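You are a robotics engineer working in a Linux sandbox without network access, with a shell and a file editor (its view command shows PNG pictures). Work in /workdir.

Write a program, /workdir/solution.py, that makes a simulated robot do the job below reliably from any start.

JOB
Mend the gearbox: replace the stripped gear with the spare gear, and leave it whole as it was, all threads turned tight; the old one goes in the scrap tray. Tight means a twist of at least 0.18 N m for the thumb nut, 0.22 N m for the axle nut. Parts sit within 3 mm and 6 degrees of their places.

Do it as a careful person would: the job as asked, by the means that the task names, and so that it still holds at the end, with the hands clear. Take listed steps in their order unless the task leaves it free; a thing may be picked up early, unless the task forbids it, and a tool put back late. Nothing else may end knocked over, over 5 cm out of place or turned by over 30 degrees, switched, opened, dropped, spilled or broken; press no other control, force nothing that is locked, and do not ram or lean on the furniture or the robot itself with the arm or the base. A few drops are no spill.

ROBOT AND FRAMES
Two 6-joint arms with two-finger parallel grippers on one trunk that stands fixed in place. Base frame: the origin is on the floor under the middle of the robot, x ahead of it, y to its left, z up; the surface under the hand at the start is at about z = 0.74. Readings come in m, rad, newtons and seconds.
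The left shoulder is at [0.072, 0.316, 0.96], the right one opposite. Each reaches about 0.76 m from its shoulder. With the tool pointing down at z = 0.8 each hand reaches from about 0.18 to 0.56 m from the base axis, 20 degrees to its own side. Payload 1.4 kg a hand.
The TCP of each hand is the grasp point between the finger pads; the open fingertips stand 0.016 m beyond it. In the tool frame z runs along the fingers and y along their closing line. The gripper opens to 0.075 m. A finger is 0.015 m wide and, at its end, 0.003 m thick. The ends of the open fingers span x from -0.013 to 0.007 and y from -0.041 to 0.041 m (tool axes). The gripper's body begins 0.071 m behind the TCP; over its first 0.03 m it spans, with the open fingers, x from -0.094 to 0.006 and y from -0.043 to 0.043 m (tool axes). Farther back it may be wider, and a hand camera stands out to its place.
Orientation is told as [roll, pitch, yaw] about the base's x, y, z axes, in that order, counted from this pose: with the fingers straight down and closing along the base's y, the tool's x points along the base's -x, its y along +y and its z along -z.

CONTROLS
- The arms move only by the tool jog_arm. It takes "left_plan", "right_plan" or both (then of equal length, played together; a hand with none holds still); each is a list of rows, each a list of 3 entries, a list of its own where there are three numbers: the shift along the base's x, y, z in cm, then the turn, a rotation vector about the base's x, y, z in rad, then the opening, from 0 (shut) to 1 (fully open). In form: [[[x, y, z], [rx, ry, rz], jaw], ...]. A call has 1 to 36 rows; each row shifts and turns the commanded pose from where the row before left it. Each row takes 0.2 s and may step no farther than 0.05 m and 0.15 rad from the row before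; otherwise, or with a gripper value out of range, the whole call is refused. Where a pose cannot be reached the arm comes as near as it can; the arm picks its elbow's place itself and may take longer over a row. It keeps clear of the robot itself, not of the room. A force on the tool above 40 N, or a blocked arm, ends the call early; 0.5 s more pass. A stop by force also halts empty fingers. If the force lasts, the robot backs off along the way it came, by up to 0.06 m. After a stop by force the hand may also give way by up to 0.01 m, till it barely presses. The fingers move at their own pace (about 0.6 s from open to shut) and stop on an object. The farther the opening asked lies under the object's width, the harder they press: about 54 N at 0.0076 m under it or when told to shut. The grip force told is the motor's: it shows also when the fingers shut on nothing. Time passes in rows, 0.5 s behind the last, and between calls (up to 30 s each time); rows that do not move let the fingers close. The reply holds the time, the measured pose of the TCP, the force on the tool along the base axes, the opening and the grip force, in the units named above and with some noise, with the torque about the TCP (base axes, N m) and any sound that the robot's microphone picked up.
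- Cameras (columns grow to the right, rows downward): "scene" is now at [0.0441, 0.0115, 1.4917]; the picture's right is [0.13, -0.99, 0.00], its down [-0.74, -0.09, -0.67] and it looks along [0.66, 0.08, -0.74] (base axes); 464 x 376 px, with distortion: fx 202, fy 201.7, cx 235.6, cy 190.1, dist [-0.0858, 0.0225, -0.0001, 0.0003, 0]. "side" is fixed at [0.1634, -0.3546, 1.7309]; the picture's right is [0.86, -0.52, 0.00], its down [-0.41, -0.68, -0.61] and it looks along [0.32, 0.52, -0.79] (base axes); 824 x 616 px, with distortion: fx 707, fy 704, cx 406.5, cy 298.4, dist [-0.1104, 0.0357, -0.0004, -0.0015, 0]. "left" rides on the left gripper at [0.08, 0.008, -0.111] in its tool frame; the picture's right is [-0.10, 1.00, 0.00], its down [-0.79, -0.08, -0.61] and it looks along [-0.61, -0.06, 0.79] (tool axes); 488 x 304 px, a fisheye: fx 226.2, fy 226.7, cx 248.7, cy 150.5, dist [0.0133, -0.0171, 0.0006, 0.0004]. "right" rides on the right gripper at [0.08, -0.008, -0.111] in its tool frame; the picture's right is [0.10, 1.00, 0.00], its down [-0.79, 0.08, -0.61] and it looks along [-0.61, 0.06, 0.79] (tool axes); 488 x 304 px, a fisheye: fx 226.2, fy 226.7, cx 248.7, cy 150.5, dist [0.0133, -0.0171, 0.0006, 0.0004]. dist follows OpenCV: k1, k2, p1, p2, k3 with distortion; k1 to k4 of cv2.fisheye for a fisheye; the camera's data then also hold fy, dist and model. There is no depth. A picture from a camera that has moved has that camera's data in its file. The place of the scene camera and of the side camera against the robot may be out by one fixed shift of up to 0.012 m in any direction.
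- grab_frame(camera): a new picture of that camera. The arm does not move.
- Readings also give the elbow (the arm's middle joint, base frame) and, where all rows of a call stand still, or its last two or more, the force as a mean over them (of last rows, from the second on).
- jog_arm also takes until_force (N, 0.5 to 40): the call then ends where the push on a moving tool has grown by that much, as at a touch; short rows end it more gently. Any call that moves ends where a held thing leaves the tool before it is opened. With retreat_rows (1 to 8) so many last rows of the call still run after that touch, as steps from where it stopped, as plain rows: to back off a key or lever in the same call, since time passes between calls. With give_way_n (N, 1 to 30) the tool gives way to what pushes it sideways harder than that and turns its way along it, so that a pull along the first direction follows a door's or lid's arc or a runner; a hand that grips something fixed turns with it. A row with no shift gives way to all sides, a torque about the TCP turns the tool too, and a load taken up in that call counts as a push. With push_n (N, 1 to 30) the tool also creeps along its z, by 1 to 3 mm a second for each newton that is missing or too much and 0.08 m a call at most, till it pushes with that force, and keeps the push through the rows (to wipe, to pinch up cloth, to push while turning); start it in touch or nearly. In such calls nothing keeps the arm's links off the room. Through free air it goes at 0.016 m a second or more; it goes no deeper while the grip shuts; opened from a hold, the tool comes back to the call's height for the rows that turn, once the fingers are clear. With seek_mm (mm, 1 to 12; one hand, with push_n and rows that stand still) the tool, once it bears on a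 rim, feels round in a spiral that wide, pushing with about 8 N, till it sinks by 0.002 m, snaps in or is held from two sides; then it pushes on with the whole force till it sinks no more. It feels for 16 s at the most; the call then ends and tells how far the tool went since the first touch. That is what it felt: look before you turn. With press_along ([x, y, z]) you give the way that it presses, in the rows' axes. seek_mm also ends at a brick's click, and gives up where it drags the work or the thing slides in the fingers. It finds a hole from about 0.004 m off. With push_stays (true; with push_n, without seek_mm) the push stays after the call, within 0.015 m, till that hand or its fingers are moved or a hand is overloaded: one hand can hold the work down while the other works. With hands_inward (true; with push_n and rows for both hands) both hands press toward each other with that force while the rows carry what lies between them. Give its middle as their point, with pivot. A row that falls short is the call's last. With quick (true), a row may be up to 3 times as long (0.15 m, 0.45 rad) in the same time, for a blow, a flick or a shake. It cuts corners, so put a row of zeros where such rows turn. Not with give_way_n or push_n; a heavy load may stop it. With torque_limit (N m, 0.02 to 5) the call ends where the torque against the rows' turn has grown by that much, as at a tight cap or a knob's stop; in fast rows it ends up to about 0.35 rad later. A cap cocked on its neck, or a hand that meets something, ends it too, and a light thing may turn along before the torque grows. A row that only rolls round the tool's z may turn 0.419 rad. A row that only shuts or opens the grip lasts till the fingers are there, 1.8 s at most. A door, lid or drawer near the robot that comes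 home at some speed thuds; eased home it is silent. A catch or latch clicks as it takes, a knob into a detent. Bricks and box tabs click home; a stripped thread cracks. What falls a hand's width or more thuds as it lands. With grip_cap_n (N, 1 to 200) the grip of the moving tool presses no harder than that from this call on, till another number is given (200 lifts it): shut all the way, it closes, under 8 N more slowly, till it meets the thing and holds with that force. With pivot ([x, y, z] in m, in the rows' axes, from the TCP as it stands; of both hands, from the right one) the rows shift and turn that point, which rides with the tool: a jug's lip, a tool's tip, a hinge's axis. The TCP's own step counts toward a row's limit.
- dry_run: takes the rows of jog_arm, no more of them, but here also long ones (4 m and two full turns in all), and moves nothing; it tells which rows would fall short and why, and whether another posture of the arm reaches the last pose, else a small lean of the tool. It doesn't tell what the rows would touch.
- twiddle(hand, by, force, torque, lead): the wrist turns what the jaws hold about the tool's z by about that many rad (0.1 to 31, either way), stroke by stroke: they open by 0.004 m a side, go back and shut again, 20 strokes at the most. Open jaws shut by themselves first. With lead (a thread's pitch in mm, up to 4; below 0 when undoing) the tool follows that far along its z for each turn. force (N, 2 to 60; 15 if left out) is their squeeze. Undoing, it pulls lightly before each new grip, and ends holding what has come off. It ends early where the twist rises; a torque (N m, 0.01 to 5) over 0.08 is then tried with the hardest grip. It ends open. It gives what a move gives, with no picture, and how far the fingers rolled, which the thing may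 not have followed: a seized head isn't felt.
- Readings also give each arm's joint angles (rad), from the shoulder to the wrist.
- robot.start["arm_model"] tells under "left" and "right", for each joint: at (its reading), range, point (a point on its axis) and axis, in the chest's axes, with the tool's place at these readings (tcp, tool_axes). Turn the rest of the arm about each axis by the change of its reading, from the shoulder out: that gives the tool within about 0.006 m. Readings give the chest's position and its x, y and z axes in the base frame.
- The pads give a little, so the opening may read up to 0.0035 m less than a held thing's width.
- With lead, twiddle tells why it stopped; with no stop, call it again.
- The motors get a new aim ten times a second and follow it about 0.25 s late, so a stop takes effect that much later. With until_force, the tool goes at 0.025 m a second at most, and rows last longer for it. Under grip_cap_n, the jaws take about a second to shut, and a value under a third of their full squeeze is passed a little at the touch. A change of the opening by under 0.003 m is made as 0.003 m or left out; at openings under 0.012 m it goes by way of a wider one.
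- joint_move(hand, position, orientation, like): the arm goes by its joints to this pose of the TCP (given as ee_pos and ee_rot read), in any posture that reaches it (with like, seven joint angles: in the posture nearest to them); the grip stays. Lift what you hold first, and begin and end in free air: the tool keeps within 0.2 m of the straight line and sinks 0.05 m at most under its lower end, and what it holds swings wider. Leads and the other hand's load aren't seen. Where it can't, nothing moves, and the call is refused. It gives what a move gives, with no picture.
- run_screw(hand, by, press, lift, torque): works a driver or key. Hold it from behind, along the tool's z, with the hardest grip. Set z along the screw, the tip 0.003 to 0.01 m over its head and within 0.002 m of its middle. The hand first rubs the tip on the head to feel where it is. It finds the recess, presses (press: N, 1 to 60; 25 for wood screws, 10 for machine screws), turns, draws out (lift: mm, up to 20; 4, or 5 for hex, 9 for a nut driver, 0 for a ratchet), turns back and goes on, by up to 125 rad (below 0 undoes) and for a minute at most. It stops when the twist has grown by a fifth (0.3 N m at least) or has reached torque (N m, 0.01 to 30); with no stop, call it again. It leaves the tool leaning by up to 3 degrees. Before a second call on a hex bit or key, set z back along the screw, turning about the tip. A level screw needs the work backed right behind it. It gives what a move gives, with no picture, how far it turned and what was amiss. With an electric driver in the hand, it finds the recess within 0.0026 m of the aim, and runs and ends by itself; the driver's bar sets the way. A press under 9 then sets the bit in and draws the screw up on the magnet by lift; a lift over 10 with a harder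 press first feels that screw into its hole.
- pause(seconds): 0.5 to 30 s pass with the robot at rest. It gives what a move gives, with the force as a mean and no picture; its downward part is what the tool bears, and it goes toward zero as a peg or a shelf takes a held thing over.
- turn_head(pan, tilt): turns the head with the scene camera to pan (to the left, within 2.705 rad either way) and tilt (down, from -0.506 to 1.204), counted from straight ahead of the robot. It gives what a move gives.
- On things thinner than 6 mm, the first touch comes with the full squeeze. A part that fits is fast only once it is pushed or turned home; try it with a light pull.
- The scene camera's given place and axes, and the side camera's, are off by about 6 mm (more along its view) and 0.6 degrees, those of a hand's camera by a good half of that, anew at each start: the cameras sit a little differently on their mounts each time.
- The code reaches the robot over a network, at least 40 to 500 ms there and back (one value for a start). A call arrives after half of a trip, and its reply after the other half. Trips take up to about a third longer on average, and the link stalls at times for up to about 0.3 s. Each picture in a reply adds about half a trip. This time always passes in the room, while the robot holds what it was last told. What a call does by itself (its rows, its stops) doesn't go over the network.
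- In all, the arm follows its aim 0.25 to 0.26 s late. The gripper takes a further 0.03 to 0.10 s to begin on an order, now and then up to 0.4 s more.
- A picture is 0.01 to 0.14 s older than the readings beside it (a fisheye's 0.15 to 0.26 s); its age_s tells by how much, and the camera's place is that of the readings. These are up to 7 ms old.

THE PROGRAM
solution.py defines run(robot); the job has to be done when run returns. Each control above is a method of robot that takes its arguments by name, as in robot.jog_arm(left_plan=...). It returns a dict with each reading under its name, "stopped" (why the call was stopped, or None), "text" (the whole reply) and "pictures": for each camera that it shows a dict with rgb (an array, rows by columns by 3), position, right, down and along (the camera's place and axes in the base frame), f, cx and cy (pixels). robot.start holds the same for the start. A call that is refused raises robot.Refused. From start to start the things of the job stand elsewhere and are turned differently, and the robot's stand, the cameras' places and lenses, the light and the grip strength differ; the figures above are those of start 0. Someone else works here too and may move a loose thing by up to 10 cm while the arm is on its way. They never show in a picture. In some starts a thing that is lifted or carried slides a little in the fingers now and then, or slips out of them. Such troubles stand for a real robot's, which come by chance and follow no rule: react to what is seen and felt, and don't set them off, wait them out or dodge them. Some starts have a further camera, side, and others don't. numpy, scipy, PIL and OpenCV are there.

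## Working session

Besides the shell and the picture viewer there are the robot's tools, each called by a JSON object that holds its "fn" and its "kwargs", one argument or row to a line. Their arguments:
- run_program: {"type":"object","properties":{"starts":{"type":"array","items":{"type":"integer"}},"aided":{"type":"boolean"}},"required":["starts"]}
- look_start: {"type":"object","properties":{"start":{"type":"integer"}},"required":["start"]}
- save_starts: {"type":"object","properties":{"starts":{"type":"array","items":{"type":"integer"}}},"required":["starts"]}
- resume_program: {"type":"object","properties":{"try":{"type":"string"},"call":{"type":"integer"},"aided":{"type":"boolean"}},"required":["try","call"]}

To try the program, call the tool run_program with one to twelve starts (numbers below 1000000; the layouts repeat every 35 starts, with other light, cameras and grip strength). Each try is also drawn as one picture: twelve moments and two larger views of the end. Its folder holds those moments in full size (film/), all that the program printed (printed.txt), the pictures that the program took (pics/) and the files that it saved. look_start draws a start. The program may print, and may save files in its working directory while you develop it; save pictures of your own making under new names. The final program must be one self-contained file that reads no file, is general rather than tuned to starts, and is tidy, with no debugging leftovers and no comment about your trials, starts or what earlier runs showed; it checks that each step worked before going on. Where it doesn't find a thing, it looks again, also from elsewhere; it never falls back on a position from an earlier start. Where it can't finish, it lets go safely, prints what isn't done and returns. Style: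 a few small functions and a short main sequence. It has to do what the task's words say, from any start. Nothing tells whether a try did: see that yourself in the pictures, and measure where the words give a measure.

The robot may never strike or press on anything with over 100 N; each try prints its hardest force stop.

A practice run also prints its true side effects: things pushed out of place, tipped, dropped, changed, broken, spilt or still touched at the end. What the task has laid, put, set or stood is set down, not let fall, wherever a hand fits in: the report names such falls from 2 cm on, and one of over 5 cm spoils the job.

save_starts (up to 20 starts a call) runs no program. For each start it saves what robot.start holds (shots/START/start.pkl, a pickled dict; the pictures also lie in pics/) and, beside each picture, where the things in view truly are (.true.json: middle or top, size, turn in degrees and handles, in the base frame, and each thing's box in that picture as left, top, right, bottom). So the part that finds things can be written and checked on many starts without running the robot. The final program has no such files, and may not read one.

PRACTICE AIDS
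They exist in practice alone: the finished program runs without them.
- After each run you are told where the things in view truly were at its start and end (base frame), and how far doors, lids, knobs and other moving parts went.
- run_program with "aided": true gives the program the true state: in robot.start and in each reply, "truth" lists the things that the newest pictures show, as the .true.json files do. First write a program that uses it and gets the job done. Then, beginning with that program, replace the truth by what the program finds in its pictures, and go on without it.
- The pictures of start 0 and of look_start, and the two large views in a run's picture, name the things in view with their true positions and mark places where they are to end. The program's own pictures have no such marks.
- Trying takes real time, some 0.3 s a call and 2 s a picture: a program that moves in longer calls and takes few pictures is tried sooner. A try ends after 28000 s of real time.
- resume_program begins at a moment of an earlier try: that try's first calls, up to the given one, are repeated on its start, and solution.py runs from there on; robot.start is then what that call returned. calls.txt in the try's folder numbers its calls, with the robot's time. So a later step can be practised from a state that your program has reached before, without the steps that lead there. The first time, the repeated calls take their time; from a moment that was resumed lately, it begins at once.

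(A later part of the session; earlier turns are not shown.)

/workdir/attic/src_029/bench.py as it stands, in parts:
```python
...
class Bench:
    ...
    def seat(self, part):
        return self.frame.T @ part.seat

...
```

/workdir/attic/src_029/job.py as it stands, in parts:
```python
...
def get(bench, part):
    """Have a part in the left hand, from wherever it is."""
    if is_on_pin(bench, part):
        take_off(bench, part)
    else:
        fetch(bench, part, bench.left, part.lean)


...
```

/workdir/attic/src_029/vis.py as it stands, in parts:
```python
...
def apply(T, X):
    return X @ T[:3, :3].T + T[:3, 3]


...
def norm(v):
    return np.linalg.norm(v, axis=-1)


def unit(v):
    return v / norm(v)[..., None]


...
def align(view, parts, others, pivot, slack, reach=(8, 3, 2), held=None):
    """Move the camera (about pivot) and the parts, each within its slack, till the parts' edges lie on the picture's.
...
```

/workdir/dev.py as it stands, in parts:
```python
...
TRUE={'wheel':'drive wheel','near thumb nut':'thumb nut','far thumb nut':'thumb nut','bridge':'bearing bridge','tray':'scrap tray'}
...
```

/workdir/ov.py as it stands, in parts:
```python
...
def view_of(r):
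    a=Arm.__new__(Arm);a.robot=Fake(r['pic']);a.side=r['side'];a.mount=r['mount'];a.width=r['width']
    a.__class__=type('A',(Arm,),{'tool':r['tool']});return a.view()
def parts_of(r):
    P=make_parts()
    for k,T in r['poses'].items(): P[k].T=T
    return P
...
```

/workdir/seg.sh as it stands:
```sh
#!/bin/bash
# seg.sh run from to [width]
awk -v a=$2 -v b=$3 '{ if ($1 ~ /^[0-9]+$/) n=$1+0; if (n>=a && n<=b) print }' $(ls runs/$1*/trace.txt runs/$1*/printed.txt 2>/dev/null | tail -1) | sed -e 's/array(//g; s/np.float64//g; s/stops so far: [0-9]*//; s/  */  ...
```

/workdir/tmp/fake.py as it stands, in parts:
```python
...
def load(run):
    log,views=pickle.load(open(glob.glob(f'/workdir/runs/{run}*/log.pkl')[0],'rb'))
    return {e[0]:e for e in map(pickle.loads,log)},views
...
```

```bash
cd /workdir && ./seg.sh 029_start96 955 1062 230 | grep -v nudge | head -70; grep -h "^   hold" runs/028*/trace.txt runs/029*/trace.txt 2>/dev/null | sed -e 's/^   hold //' | awk '{n=$1; i=2; while ($i !~ /\//) {n=n"_"$i; i++}; split($i,a,"/"); s[n]=s[n]" "a[2]} END {for (k in s) print k, s[k]}'
```

```text
955 t2064 move l tcp [-170.5 -81.8 54. ] yaw -27 miss [1.1 0.2 -0.9] F [0.6 -0.1 1.6] w 41.1 
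>> sight near thumb nut
957 t2064 fit l err [10.4 1.2 -1.3 16. 50.3 -24.9] box 0.52 
957 t2064 fit l err [10.7 1.8 -1.1 14.3 51.3 -25.3] box 0.53 near thumb nut 59/0.79 ([337.7, 162.8]), 73) [([507., 298., 821.]), -29.0, 0), ([337., 167., 747.]), -88.0, 0)]
957 t2064 fit l err [10.9 1.9 -1.1 14.3 51.8 -25.3] box 0.53 near thumb nut 59/0.79 ([337.9, 162.9]), 73) [([507., 298., 821.]), -29.0, 0), ([337., 167., 747.]), -88.0, 0)]
<< sight True 
958 t2068 move l tcp [-171.6 -81.3 18.4] yaw -27 miss [-0.5 0.2 -1.4] F [0.5 0.5 1.6] w 41.1 
959 t2070 grip 0 w 25.2 tcp [-171.6 -81.1 18.2] yaw -27 
960 t2072 move l at [338.9 163.1 766. ] miss [0.9 0.1 1. ] F [-0.8 0.3 -2.3] w 25.2 
>> lower_onto
961 t2078 move l off [-0.6 0.2 30.7 -7.6 5.3 -2966.5] miss [-0.5 0.1 0.7] F [-5. 2.3 -1.5] w 25.2 
962 t2079 move l off [1. -0.7 25.3 7.9 3.6 -2969.5] miss [0.9 -0.8 -0.7] F [4.9 -0.8 -0.5] w 25.2 
964 t2080 fit l err [8.7 -6.4 -1.5 24.2 50.2 -31.8] box 0.67 near thumb nut 30/0.75 hand [2.3 -0. 17.6] [-171.2 -4.1] off [-4.1 -7. 23.5 7.1 21.4 -2976.6] [([507., 298., 821.]), -29.0, 0), ([504., 132., 844.]), 29.0, 1)]
 hold near thumb nut 30/0.78 [3.2 0.1 16.6] [-191.1 -8.6] at [502.9 124.1 838.4] -171 [([507., 298., 821.]), -29.0, 0), ([504., 132., 844.]), 29.0, 1)]
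965 t2083 move l off [1.4 -1.6 15.5 7.6 -7.7 -2970.1] miss [1.3 -1.5 1.5] F [-0.8 -0.5 1. ] w 25.2 
966 t2083 fit l err [8.3 -7.5 0.3 21.9 49.5 -30.8] box 0.69 near thumb nut 30/0.75 hand [3.7 0.1 16. ] [-201. -10.] off [0.7 -3.6 17.9 3.6 -26.1 -2969.1] [([507., 298., 821.]), -29.0, 0), ([509., 137., 836.]), 30.0, 1)]
969 t2088 move l off [1.5 -0.5 13.8 9.9 -12.3 -2961.2] miss [1.3 -0.4 9. ] F [0.2 0. 7.9] w 25.2 
970 t2090 move l off [0.1 -0.2 25.3 1.5 -1.7 -2963.3] miss [0.1 -0.2 3.6] F [-3.6 1.2 -1.3] w 25.2 
971 t2092 move l off [2.2 -1.1 19.3 10.2 -8.7 -2964.2] miss [2. -1.1 1.5] F [-0.1 -0.3 0.2] w 25.2 
972 t2092 fit l err [8.5 -6.2 0.1 22.4 52. -29.7] box 0.71 near thumb nut 30/0.71 hand [4.2 0.2 15.3] [-209.4 -9.7] off [2.2 -0.2 19.6 6.4 -19.3 -2963.1] [([507., 298., 821.]), -29.0, 0), ([510., 141., 838.]), 30.0, 1)]
974 t2096 move l off [0.7 -2. 14.2 0.4 -11.7 -2963.6] miss [0.7 -1.9 7.7] F [2.6 -0.5 7.9] w 25.2 
975 t2098 move l off [0.6 -0.6 22.9 -0.3 -7.5 -2964.9] miss [0.6 -0.6 0.6] F [1.5 -1.4 -2.1] w 25.2 
976 t2100 move l off [-1.8 0.7 17.2 -10. 3. -2893.9] miss [-1.7 0.7 -1.1] F [-0.1 0.4 0.4] w 25.2 
977 t2100 fit l err [8.8 -4.1 -0.1 20.8 46.4 -26.9] box 0.71 near thumb nut 30/0.76 hand [4.4 0.3 15.1] [-220.7 -11.6] off [0. 1.6 17.1 -7.5 -19.2 -2891.2] [([507., 298., 821.]), -29.0, 0), ([508., 143., 835.]), 34.0, 2)]
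980 t2106 move l off [1.9 -0.4 13.7 7.8 -19.9 -2889.7] miss [1.8 -0.2 9.6] F [-0.4 1.3 8.6] w 25.2 
981 t2108 move l off [-0.5 0. 22.9 -2.9 -6.8 -2893.1] miss [-0.5 0.1 1.2] F [-2.7 1.1 -2.3] w 25.2 
982 t2109 move l off [0.9 0.4 17.9 -0.5 -3.3 -3032.4] miss [0.9 0.4 0.2] F [2.2 -0.1 0.4] w 25.2 
983 t2109 fit l err [8.1 -4. -1. 17.3 51.7 -24.7] box 0.68 near thumb nut 30/0.78 hand [4.6 0.3 14.9] [-226.7 -9.3] off [-0.9 0.1 17.1 -7.4 -14.8 -3029.9] [([507., 298., 821.]), -29.0, 0), ([507., 141., 835.]), 26.0, 2)]
985 t2114 move l off [0.2 -1.3 13.2 2.5 -16.2 -3031.3] miss [0.1 -1.1 9.9] F [-1.4 0.5 7.6] w 25.2 
986 t2116 move l off [0.1 0.1 23.9 0.5 -8.6 -3030.6] miss [0. 0.2 2.7] F [0.3 1.4 -1.5] w 25.2 
987 t2118 move l off [0.7 -0.5 17.4 9.8 -6.4 -2958.8] miss [1.5 -0.3 0.2] F [0. -0.6 1.1] w 25.2 
988 t2118 fit l err [8.5 -2.8 -0.2 18.6 53.1 -26.7] box 0.71 near thumb nut 30/0.76 hand [4.8 0.2 14.6] [-232.4 -10. ] off [1.3 0.6 18.4 6.9 -12.4 -2960.9] [([507., 298., 821.]), -29.0, 0), ([509., 142., 836.]), 30.0, 3)]
991 t2123 move l off [0. -0.6 14.5 3.1 -12.6 -2960.5] miss [0.8 -0.3 9.2] F [2.3 0.5 9.8] w 25.2 
992 t2125 move l off [0. -0.6 25.8 3.9 -8.1 -2964.3] miss [0.9 -0.4 3.2] F [1.1 -0.1 -2.1] w 25.2 
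993 t2127 move l off [2. 0. 18.8 4.1 -6.6 -2962.2] miss [1.1 -0.1 0.2] F [-1.7 0.9 0.3] w 25.2 
994 t2127 fit l err [8.2 -4. 0.2 16.5 50.5 -27.8] box 0.71 near thumb nut 30/0.78 hand [5. 0.2 14.5] [-237. -11.4] off [1.7 -2. 19.3 3.4 -17.9 -2963.4] [([507., 298., 821.]), -29.0, 0), ([510., 140., 837.]), 30.0, 3)]
997 t2133 move l off [3.4 -0.5 14.9 14.9 -11.3 -2962.5] miss [2.4 -0.5 8.5] F [-0.1 0.1 8.2] w 25.2 
998 t2135 move l off [-1. -0. 22.9 -6.1 -3.1 -2964.2] miss [-1.8 -0.2 -0.1] F [-1. 0.3 -2.5] w 25.2 
999 t2136 move l off [0.5 -1.3 18.4 2. -3.9 -2961.5] miss [0.3 -0.3 -0.5] F [-0.9 0.8 0. ] w 25.2 
1000 t2136 fit l err [8.3 -2.6 -0.1 14.8 51.7 -27.7] box 0.69 near thumb nut 30/0.75 hand [5. 0.2 14.4] [-241. -14.9] off [0.7 -0.1 18.1 -6.5 -10.9 -2961.4] [([507., 298., 821.]), -29.0, 0), ([509., 141., 836.]), 30.0, 3)]
1003 t2142 move l off [0.7 -1.3 14.5 -4.3 -13.3 -2960.9] miss [0.6 -0.2 9.5] F [2. 0. 9.2] w 25.2 
1004 t2144 move l off [-0.7 -1.6 21.8 -2.3 1.8 -2967.9] miss [-0.9 -0.7 -0.7] F [-0.5 0. -1.5] w 25.2 
1005 t2146 move l off [1.1 0.9 17.9 -0.8 -2.2 -2965.7] miss [1.2 0.1 -0.6] F [1.6 -1.4 1. ] w 25.2 
1006 t2146 fit l err [8.4 -6.1 -1. 16.8 52.1 -31.2] box 0.7 near thumb nut 30/0.76 hand [5. 0.3 14.4] [-242.6 -12.3] off [-0. -2. 17.1 3.3 -2.1 -2969.3] [([507., 298., 821.]), -29.0, 0), ([508., 139., 835.]), 29.0, 4)]
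1009 t2152 move l off [0.9 -0.7 13.9 11.3 -3.8 -2973.2] miss [0.9 -1.5 10.8] F [1.7 -1.3 10.5] w 25.2 
1010 t2154 move l off [-0.1 0.4 25.7 2.4 -5.4 -2961.8] miss [0. -0.4 3.7] F [-1.4 -0.5 -1.2] w 25.2 
1011 t2156 move l off [-0. -0.8 17.6 -13.7 -28.7 -2874.3] miss [0.9 0.6 -0.4] F [-0.8 0. -0.1] w 25.2 
1012 t2156 fit l err [8.1 -6.8 0.2 21.8 49.2 -33. ] box 0.73 near thumb nut 30/0.74 hand [5.3 0.3 14.1] [-245.2 -15.2] off [0.4 -0.9 19. -10.9 -28. -2876.4] [([507., 298., 821.]), -29.0, 0), ([508., 141., 836.]), 35.0, 3)]
1015 t2161 move l off [1.2 -1.7 15.1 -11.6 -38.6 -2875.5] miss [2.1 -0.2 9.5] F [2.2 0.2 10.2] w 25.2 
1016 t2163 move l off [-1.6 -0.9 23.1 -21.9 -29.5 -2875.8] miss [-0.6 0.5 -0.1] F [0.1 -0.9 -0.9] w 25.2 
1017 t2165 move l off [0.3 -1.2 18.2 -6.1 -6.4 -3105.1] miss [-0.4 -2.2 -0.8] F [4.1 -1.3 0.3] w 25.2 
1018 t2165 fit l err [7.6 -2.7 -2.5 14.2 52.3 -24.8] box 0.72 near thumb nut 30/0.75 hand [5.3 0.4 14.2] [-256.3 -13. ] off [0. 1.6 15.4 -14.2 -33.4 -3096.2] [([507., 298., 821.]), -29.0, 0), ([509., 143., 833.]), 22.0, 3)]
1021 t2171 move l off [0.9 0.9 12.5 -2.1 -12.1 -3101.3] miss [0.2 -0. 10.3] F [2.3 -0.2 10.7] w 25.2 
1022 t2173 move l off [-1. 1.9 17.9 -8.6 -5.7 -3099.5] miss [-1.7 0.9 -2.7] F [-0.8 0.1 -2.1] w 25.2 
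1023 t2175 move l off [-2.2 1.2 16.6 -4.9 4.7 -2898.1] miss [-1.1 0.4 0. ] F [-4.2 1.5 -0.6] w 25.2 
1024 t2175 fit l err [9.1 -1.9 -0.6 18.1 48.5 -24.1] box 0.7 near thumb nut 30/0.79 hand [5.4 0.2 13.9] [-255.3 -12.1] off [0.7 1.6 18.7 4.1 8.5 -2897.6] [([507., 298., 821.]), -29.0, 0), ([508., 143., 836.]), 33.0, 4)]
1027 t2180 move l off [1.6 0.4 14.2 14.6 -6.1 -2895. ] miss [2.5 -0.3 11.3] F [2. -0.3 9.7] w 25.2 
1028 t2183 move l off [-1.9 2.3 19.9 -1.4 2.4 -2895.6] miss [-0.8 1.5 -2.3] F [-0.4 -0.2 -2.2] w 25.2 
1029 t2184 move l off [2.5 -0.9 17.9 12.5 -2.2 -3029.8] miss [1.4 -0.2 -0.3] F [-4. 1.7 -1.8] w 25.2 
1030 t2184 fit l err [7.9 -2.6 -0.5 15. 50.1 -24. ] box 0.67 near thumb nut 30/0.72 hand [5.4 0.3 14. ] [-253.6 -11.7] off [0.5 -1.5 18. 9.4 -3. -3029.5] [([507., 298., 821.]), -29.0, 0), ([509., 140., 835.]), 26.0, 4)]
1032 t2188 move l off [0.1 -1. 14.2 0.4 -3.9 -3036.6] miss [-0.9 -0.2 9.4] F [-1. 0.8 7.8] w 25.2 
1033 t2190 move l off [-0.5 0.1 20.6 -1.8 3.2 -3034.1] miss [-1.5 0.8 -1.6] F [-3.6 0.8 -0.6] w 25.2 
1034 t2192 move l off [-1. -0.3 19.7 0.3 -1.8 -2962.4] miss [0.7 0.1 1.5] F [1.1 0.3 0.5] w 25.2 
1035 t2192 fit l err [8.7 -3.1 -1.1 18.1 47.5 -29.9] box 0.69 near thumb nut 30/0.72 hand [5.5 0.3 13.7] [-254.7 -10.7] off [0.2 -0.9 19.3 6.8 -1.4 -2968.4] [([507., 298., 821.]), -29.0, 0), ([508., 141., 837.]), 30.0, 4)]
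1038 t2198 move l off [0.7 -0.3 13.9 9.1 -1.5 -2964. ] miss [2.4 -0. 8.5] F [1.5 -0.2 8.8] w 25.2 
1039 t2200 move l off [-3.6 0.9 18. -11. 2.5 -2964.8] miss [-1.7 1.2 -3.9] F [0.6 0. -2.9] w 25.2 
1040 t2201 move l off [0.6 1.6 18.1 -3.6 3.1 -2962.8] miss [-1.1 1.2 0.2] F [-4.8 0.8 -0.4] w 25.2 
1041 t2201 fit l err [8.7 -5.5 -0.3 15.5 45.5 -31.8] box 0.69 near thumb nut 30/0.76 hand [5.6 0.4 13.6] [-258.9 -9.9] off [-0. -1.4 19. -2.1 -8.3 -2964.6] [([507., 298., 821.]), -29.0, 0), ([508., 141., 836.]), 30.0, 4)]
1043 t2205 move l off [2. 0.7 19.1 2.9 -6. -2964.9] miss [0.2 0.4 0.1] F [-4.4 0.9 0. ] w 25.2 
1044 t2207 move l off [3.2 -0.1 14.7 14.2 -3.6 -2964.9] miss [1.3 -0.4 9.7] F [-0.2 -1.4 7.7] w 25.2 
spare_gear  0.60 0.60 0.55 0.62 0.48 0.44 0.18 0.17 0.52
spacer  0.75 0.68 0.71 0.63 0.74 0.69 0.70 0.54 0.64
stripped_gear  0.60 0.66 0.60 0.60 0.20 0.23 0.23 0.20 0.25 0.28 0.27 0.28 0.25 0.44 0.47 0.62 0.37 0.53 0.25
wheel  0.79 0.80 0.84 0.81 0.83 0.80 0.84 0.82 0.84 0.77 0.83
far_thumb_nut  0.86 0.85 0.70 0.85 0.58 0.86 0.69 0.82 0.80
near_thumb_nut  0.85 0.85 0.83 0.78 0.77 0.84 0.77 0.81 0.78 0.81 0.75
bridge  0.83 0.86 0.83 0.87 0.78 0.82 0.81 0.80 0.79
axle_nut  0.70 0.69 0.61 0.70 0.68 0.69 0.59 0.65 0.58 0.59
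output_gear  0.67 0.62 0.63 0.69 0.67 0.66 0.66 0.63 0.57
```

```bash
cd /workdir && cat tmp/fake.py tmp/drops.py tmp/events.py | head -120; ls runs | tail -40 | tr '\n' ' '; python3 - <<'E'
import pickle
log,views=pickle.load(open('/workdir/runs/029_start96/log.pkl','rb'))
v=[v for v in views if v['held']=='near thumb nut'][3]
for t in v['truth']: print(t)
E
```

```text
"""a bench rebuilt from a recorded view"""
import sys,pickle,glob;sys.path.insert(0,'/workdir/src');sys.path.insert(0,'/workdir')
from job import *
np.set_printoptions(precision=1,suppress=True,linewidth=220)
START=pickle.load(open('/workdir/shots/0/start.pkl','rb'))
class Fake:
    start=START
    def grab_frame(s,camera): return {'pictures':{camera:s.pic}}
def load(run):
    log,views=pickle.load(open(glob.glob(f'/workdir/runs/{run}*/log.pkl')[0],'rb'))
    return {e[0]:e for e in map(pickle.loads,log)},views
def bench_at(log,r,parked=True):
    rob=Fake();rob.pic=dict(r['pic'],rgb=cv2.imdecode(r['pic']['rgb'],1)[...,::-1]);b=Bench(rob)
    last=[log[k][3] for k in sorted(log) if k<r['n'] and 'left_ee_pos' in log[k][3]][-1]
    for a in(b.left,b.right): a.read(last)
    arm=getattr(b,r['side']);arm.mount=r['mount'];arm.correct(r['tool'])
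    for k,T in r['poses'].items(): b.parts[k].T=T
    b.mounted=[b.parts[k] for k in r['mounted']]
    if r['held']:
        b.held,b.holder=b.parts[r['held']],arm;b.in_hand=inv(arm.tool)@b.held.T
    if parked: b.parked=[p for p in b.standing() if p not in b.mounted and p.name not in('tray','spare gear','stripped gear') and abs(p.T[2,3]-.74)<.001]
    return b,arm
"""the drop dataset: cases() -> (run, drop record, truth, views)"""
from fake import *
import dev
def cases(runs='030'):
    for d in sorted(glob.glob(f'/workdir/runs/{runs}*')):
        run=d.split('/')[-1];log,views=load(run);res,scenes=pickle.load(open(d+'/drops.pkl','rb'))
        for r in res:
            nm=dev.TRUE.get(r['name'],r['name'])
            key=lambda t:tuple(t['centre'])
            before={key(t) for k in log if k<r['first']-3 for t in (log[k][3].get('truth') or []) if t['name']==nm}
            vs=[v for v in views if r['first']<v['n']<=r['last']]
            now=[t for k in log if r['first']<k<=r['last'] for t in (log[k][3].get('truth') or []) if t['name']==nm]
            new=[t for t in now if all(norm(np.array(key(t))-b)>.004 for b in before)]
            t=new[-1] if new else None
            yield run,log,r,t,vs,[s for s in scenes if r['first']<s[0]<=r['last']]
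if __name__=='__main__':
    import ov;ims=[];labels=[]
    for run,log,r,t,vs,sc in cases():
        print(run,r['name'],round(r['at']*1e3),t and (((np.array(t['centre'])-r['axle'])*1e3).round().tolist(),t['tilt']),len(vs))
        if t:
            c=np.array(t['centre']);best=None
            for v in vs:
                V=ov.view_of(v);uv=V.project(c);d=norm(c-V.T[:3,3])
                others=[p for k,p in ov.parts_of(v).items() if p.T is not None and k!=r['name']]
                if V.is_free(uv) and cast(others,V.T[:3,3],unit(c-V.T[:3,3])[None])[0][0]>d-.012 and (best is None or d<best[0]): best=d,V,uv
            if best:
                d,V,uv=best;h=int(226*.06/d);im=cv2.getRectSubPix((255*np.clip(V.rgb[...,::-1]/235,0,1)**.7).astype(np.uint8),(2*h,2*h),tuple(map(float,uv)))
                ims.append(cv2.resize(im,(240,240),interpolation=cv2.INTER_CUBIC));labels.append(f"{run[-2:]} {r['name'][:9]} {t['tilt']}")
    ov.M.mont(ims,'/workdir/tmp/a.png',8,1,labels=labels)
"""slips and displacements in the logs"""
import sys,pickle,glob,os
import numpy as np
np.set_printoptions(precision=3,suppress=True,linewidth=200)
for d in sorted(sum([glob.glob(f'/workdir/runs/{a}*') for a in sys.argv[1:]],[])):
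    if not os.path.exists(d+'/log.pkl'): continue
    try: log,views=pickle.load(open(d+'/log.pkl','rb'))
    except Exception as e: print(d,e);continue
    log=[pickle.loads(e) if isinstance(e,bytes) else e for e in log];last={};out=[]
    for k,(n,name,args,r) in enumerate(log):
        tx=[l for l in r['text'].split('\n') if not l.startswith(('left_','right_','chest','head','time_s'))]
        s=' '.join(tx)
        if r.get('stopped') and 'torque' not in r['stopped'] or 'thud' in s or 'sound' in s.lower():
            out.append(f"  {n} t{r.get('time_s')} {name} L{r.get('left_ee_pos')} w{r.get('left_width')} {s[:200]}")
        if r.get('truth'):
            cur={}
            for t in r['truth']: cur.setdefault(t['name'],[]).append(t)
            for nm,ts in cur.items():
                if nm=='thumb nut': continue
                t=ts[0];p=np.array(t.get('centre',t.get('top')))
                if nm in last and np.linalg.norm(p-last[nm][0])>.012 and p[2]<.785 and last[nm][0][2]<.785 and abs(p[2]-last[nm][0][2])<.002:
                    out.append(f"  {n} moved {nm} {last[nm][0]} (at {last[nm][1]}) -> {p} yaw {last[nm][2]}->{t.get('yaw')} tilt {t.get('tilt')}")
                if (t.get('tilt') or 0)>8 and (nm not in last or abs(last[nm][3]-t['tilt'])>5): out.append(f"  {n} tilted {nm} {p} {t['tilt']}")
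                last[nm]=p,n,t.get('yaw'),t.get('tilt') or 0
    print(os.path.basename(d));print('\n'.join(out[:14]))
021_start0 022_start0 023_start0 024_start0 025_start36 025_start39 025_start44 026_start35 026_start36 026_start39 026_start41 026_start44 026_start60 027_start35 028_start103 028_start35 028_start39 028_start44 028_start60 028_start73 028_start84 028_start96 029_start103 029_start105 029_start44 029_start73 029_start74 029_start96 030_start36 030_start37 030_start38 030_start40 030_start42 030_start43 030_start45 030_start46 030_start48 030_start51 030_start53 030_start55 {'name': 'spare gear', 'centre': [0.507, 0.207, 0.786], 'size': [0.054, 0.054, 0.029], 'yaw': 91.0, 'tilt': 0, 'foot_top_z': [0.772, 0.801]}
{'name': 'output gear', 'centre': [0.507, 0.25, 0.827], 'size': [0.064, 0.064, 0.078], 'yaw': -93.0, 'tilt': 0, 'foot_top_z': [0.788, 0.866]}
{'name': 'drive wheel', 'centre': [0.4, 0.382, 0.758], 'size': [0.118, 0.12, 0.036], 'yaw': 13.0, 'tilt': 0, 'foot_top_z': [0.74, 0.776]}
{'name': 'bearing bridge', 'centre': [0.507, 0.218, 0.809], 'size': [0.189, 0.042, 0.01], 'yaw': -90.0, 'tilt': 0, 'foot_top_z': [0.804, 0.814]}
{'name': 'spacer', 'centre': [0.4, 0.188, 0.744], 'size': [0.029, 0.029, 0.009], 'yaw': 104.0, 'tilt': 0, 'foot_top_z': [0.74, 0.749]}
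{'name': 'thumb nut', 'centre': [0.507, 0.298, 0.821], 'size': [0.026, 0.026, 0.015], 'yaw': -29.0, 'tilt': 0, 'foot_top_z': [0.814, 0.829]}
{'name': 'thumb nut', 'centre': [0.51, 0.141, 0.838], 'size': [0.026, 0.026, 0.015], 'yaw': 30.0, 'tilt': 1, 'foot_top_z': [0.83, 0.846]}
{'name': 'axle nut', 'centre': [0.38, 0.267, 0.749], 'size': [0.037, 0.039, 0.019], 'yaw': -110.0, 'tilt': 0, 'foot_top_z': [0.74, 0.759]}
{'name': 'stripped gear', 'centre': [0.71, -0.184, 0.758], 'size': [0.054, 0.054, 0.029], 'yaw': -124.0, 'tilt': 0, 'foot_top_z': [0.744, 0.773]}
{'name': 'scrap tray', 'top': [0.722, -0.186, 0.744], 'size': [0.116, 0.096], 'yaw': -76.0}
{'name': 'leaflet', 'centre': [0.828, 0.192, 0.873], 'size': [0.42, 0.193, 0.265], 'yaw': -99.0, 'tilt': 0, 'foot_top_z': [0.74, 1.005]}
{'name': 'scrap tray', 'centre': [0.722, -0.186, 0.754], 'size': [0.13, 0.11, 0.028], 'yaw': -76.0, 'tilt': 0, 'foot_top_z': [0.74, 0.768]}
```

```bash
cd /workdir/tmp && cat > bias.py <<'E'
from fake import *
import dev,collections,ov
S=collections.defaultdict(list)
for d in sorted(glob.glob('/workdir/runs/02[689]*')):
    run=d.split('/')[-1]
    try: log,views=load(run)
    except Exception as e: continue
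    ax=[t for v in views[:12] for t in (v['truth'] or []) if t['name']=='output gear']
    if not ax: continue
    axle=np.array([*ax[0]['centre'][:2],.74]);done=collections.Counter()
    for v in views:
        if not v['held'] or v['side']!='left' or not v['truth']: continue
        P=ov.parts_of(v);p=P[v['held']];F=P['frame'].T;seat=F@p.seat
        if norm((p.T-seat)[:2,3])>.012 or done[p.name]>=3: continue
        ts=[t for t in v['truth'] if t['name']==dev.TRUE.get(p.name,p.name) and 'centre' in t]
        ts=[t for t in ts if norm(np.array(t['centre'][:2])-axle[:2]-p.seat[:2,3])<.02]
        if not ts: continue
        done[p.name]+=1;t=ts[0]
        true=apply(F,np.array([*t['centre'][:2],t['foot_top_z'][0]])-axle)
        view=ov.view_of(v);view.T=v['T'];others=[q for q in P.values() if q.T is not None and q is not p]
        first=p.T[:3,3]-true
        p.slack=np.array([.005,.005,.005,.03,.03,.05])
        for _ in range(4): align(view,[p],others,view.T[:3,3],np.zeros(6),(3,2))
        e=p.T[:3,3]-true;ray=unit(true-view.T[:3,3]);fw=unit(ray*[1,1,0]);sd=np.cross([0,0,1],fw)
        if p.found>.4: S[p.name].append((run[-6:],done[p.name],first@fw*1e3,first@sd*1e3,first[2]*1e3,e@fw*1e3,e@sd*1e3,e[2]*1e3,e@ray*1e3,p.found))
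for k,L in S.items():
    A=np.array([l[2:] for l in L]);print(k,len(L),'as run fw,side,z',A[:,:3].mean(0),A[:,:3].std(0),'converged fw,side,z,ray',A[:,3:7].mean(0),A[:,3:7].std(0))
    print('     ray:',' '.join('%s:%.1f'%(l[0].split('t')[-1],l[8]) for l in L if l[1]==1))
E
time python3 bias.py
```

```text
spare gear 24 as run fw,side,z [ 1.  -0.1 -0.5] [0.3 0.3 0.4] converged fw,side,z,ray [ 1.1 -0.1 -0.6  1.1] [0.4 0.3 0.5 0.5]
     ray: 36:0.2 41:-0.1 35:1.6 39:1.4 60:1.4 73:0.6 84:2.2 105:1.5 73:0.3 74:1.4
output gear 30 as run fw,side,z [0.1 0.4 1.6] [1.5 0.8 0.5] converged fw,side,z,ray [ 0.1  0.4  1.7 -1.5] [1.5 0.8 0.6 1. ]
     ray: 36:-1.9 41:-5.4 35:-1.2 39:-1.0 60:0.9 73:-1.6 84:-0.5 105:-1.3 73:-2.6 74:-1.0 96:-0.9
bridge 29 as run fw,side,z [-0.7  0.1  1.4] [2.1 1.  1.7] converged fw,side,z,ray [-0.7  0.   1.4 -1.6] [2.1 1.1 1.7 2.1]
     ray: 36:-1.4 41:-0.1 35:-0.8 39:-1.8 60:0.9 73:-3.1 84:-3.5 105:-0.7 73:-2.0 74:0.1 96:-0.9
far thumb nut 25 as run fw,side,z [-0.5 -0.1  1. ] [0.6 0.4 0.7] converged fw,side,z,ray [-0.7 -0.2  1.2 -1.4] [0.8 0.4 0.7 0.9]
     ray: 36:-3.0 41:-2.0 35:-1.1 39:-1.7 60:-2.6 73:-0.9 84:-0.3 105:-0.9 73:-0.0 74:-1.5 96:-0.3
near thumb nut 29 as run fw,side,z [-1.1  0.5  2.4] [1.1 0.5 0.6] converged fw,side,z,ray [-1.4  0.4  2.7 -3.1] [1.7 0.6 0.9 1.5]
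     ray: 36:-2.1 41:-2.6 35:-2.1 39:-2.1 60:-2.7 73:-2.9 84:-2.3 105:-2.0 73:-3.7 74:-3.6 96:-6.8
wheel 25 as run fw,side,z [-0.5  0.3  1.6] [2.1 0.8 1.5] converged fw,side,z,ray [-0.5  0.3  1.6 -1.6] [2.1 0.8 1.5 1.3]
     ray: 36:-3.0 41:-2.4 35:-1.0 39:-4.6 60:-0.1 73:-0.7 84:-0.7 105:-0.4 73:-1.7 74:-4.4 96:-0.5
spacer 25 as run fw,side,z [-0.2 -0.1  2.1] [1.1 0.5 1.8] converged fw,side,z,ray [-1.  -0.1  3.3 -3.3] [0.8 0.5 1.5 1.7]
     ray: 36:-3.1 41:-2.3 35:-2.4 39:-2.0 60:-2.0 73:-3.6 84:-2.7 105:-1.6 73:-0.5 74:-3.9 96:-4.5
axle nut 23 as run fw,side,z [0.5 0.  0.4] [0.5 0.5 0.5] converged fw,side,z,ray [ 0.5 -0.   0.4 -0. ] [0.5 0.5 0.4 0.6]
     ray: 36:-0.4 41:0.3 35:-0.1 39:0.9 60:-0.2 73:0.2 84:0.4 105:-0.4 73:0.5 74:-2.0 96:-0.5
real	0m31.773s
user	0m31.496s
sys	0m0.300s
```

```bash
cd /workdir/tmp && python3 drops.py | awk '{printf "%s | ", $0} NR%2==0 {print ""}'
```

```text
030_start36 axle nut 98 None 7 | 030_start36 spacer 109 None 7 | 
030_start37 axle nut 83 ([-58.0, 14.0, 9.0], 180) 7 | 030_start37 spacer 72 None 7 | 
030_start37 near thumb nut 8 None 7 | 030_start37 far thumb nut 71 None 5 | 
030_start37 bridge 9 None 7 | 030_start38 axle nut 52 ([-39.0, 13.0, 129.0], 15) 7 | 
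030_start38 spacer 6 None 7 | 030_start38 near thumb nut 36 ([-205.0, -112.0, 7.0], 0) 7 | 
030_start40 axle nut 104 None 7 | 030_start40 spacer 61 None 7 | 
030_start40 near thumb nut 88 None 7 | 030_start40 far thumb nut 35 None 7 | 
030_start40 bridge 28 None 7 | 030_start42 axle nut 74 ([-107.0, 15.0, 9.0], 0) 7 | 
030_start42 spacer 16 ([-32.0, -2.0, 117.0], 92) 7 | 030_start42 near thumb nut 43 ([-121.0, -114.0, 7.0], 0) 7 | 
030_start43 axle nut 14 ([205.0, 6.0, 9.0], 180) 5 | 030_start43 spacer 45 ([-17.0, 27.0, 118.0], 93) 7 | 
030_start43 far thumb nut 93 None 7 | 030_start43 output gear 51 None 7 | 
030_start43 stripped gear 76 None 7 | 030_start45 axle nut 10 ([-110.0, -219.0, 9.0], 0) 7 | 
030_start45 spacer 53 ([-30.0, -21.0, 123.0], 11) 7 | 030_start45 near thumb nut 8 None 7 | 
030_start45 far thumb nut 61 ([-0.0, 90.0, 7.0], 0) 7 | 030_start45 bridge 106 ([-59.0, 39.0, 56.0], 63) 7 | 
030_start45 output gear 92 ([-108.0, -213.0, 22.0], 108) 7 | 030_start45 stripped gear 28 ([-298.0, -237.0, 14.0], 0) 5 | 
030_start46 axle nut 38 ([-30.0, 10.0, 132.0], 53) 7 | 030_start46 near thumb nut 63 ([-56.0, -39.0, 14.0], 90) 7 | 
030_start48 axle nut 27 ([-28.0, -162.0, 9.0], 0) 7 | 030_start48 spacer 82 ([-24.0, 29.0, 34.0], 0) 7 | 
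030_start48 wheel 33 ([-240.0, 160.0, 18.0], 180) 7 | 030_start48 near thumb nut 106 ([-123.0, -116.0, 7.0], 180) 7 | 
030_start48 far thumb nut 98 None 7 | 030_start48 output gear 32 None 7 | 
030_start48 stripped gear 45 None 7 | 030_start51 axle nut 50 ([-36.0, 8.0, 131.0], 21) 7 | 
030_start51 near thumb nut 39 ([-20.0, -107.0, 81.0], 0) 7 | 030_start53 axle nut 81 ([-47.0, -7.0, 129.0], 0) 7 | 
030_start53 spacer 104 ([-80.0, 80.0, 4.0], 180) 7 | 030_start53 wheel 98 None 7 | 
030_start53 near thumb nut 69 None 7 | 030_start53 far thumb nut 33 None 7 | 
030_start53 bridge 27 None 7 | 030_start53 output gear 108 None 7 | 
030_start53 stripped gear 25 None 7 | 030_start55 axle nut 62 ([-18.0, 32.0, 128.0], 126) 7 | 
030_start55 spacer 35 ([-33.0, -3.0, 123.0], 170) 7 | 030_start55 near thumb nut 19 ([-113.0, -93.0, 7.0], 0) 7 | 
030_start55 far thumb nut 8 None 7 | 030_start55 output gear 52 ([-83.0, 261.0, 39.0], 0) 7 | 
030_start55 stripped gear 26 None 7 | 
```

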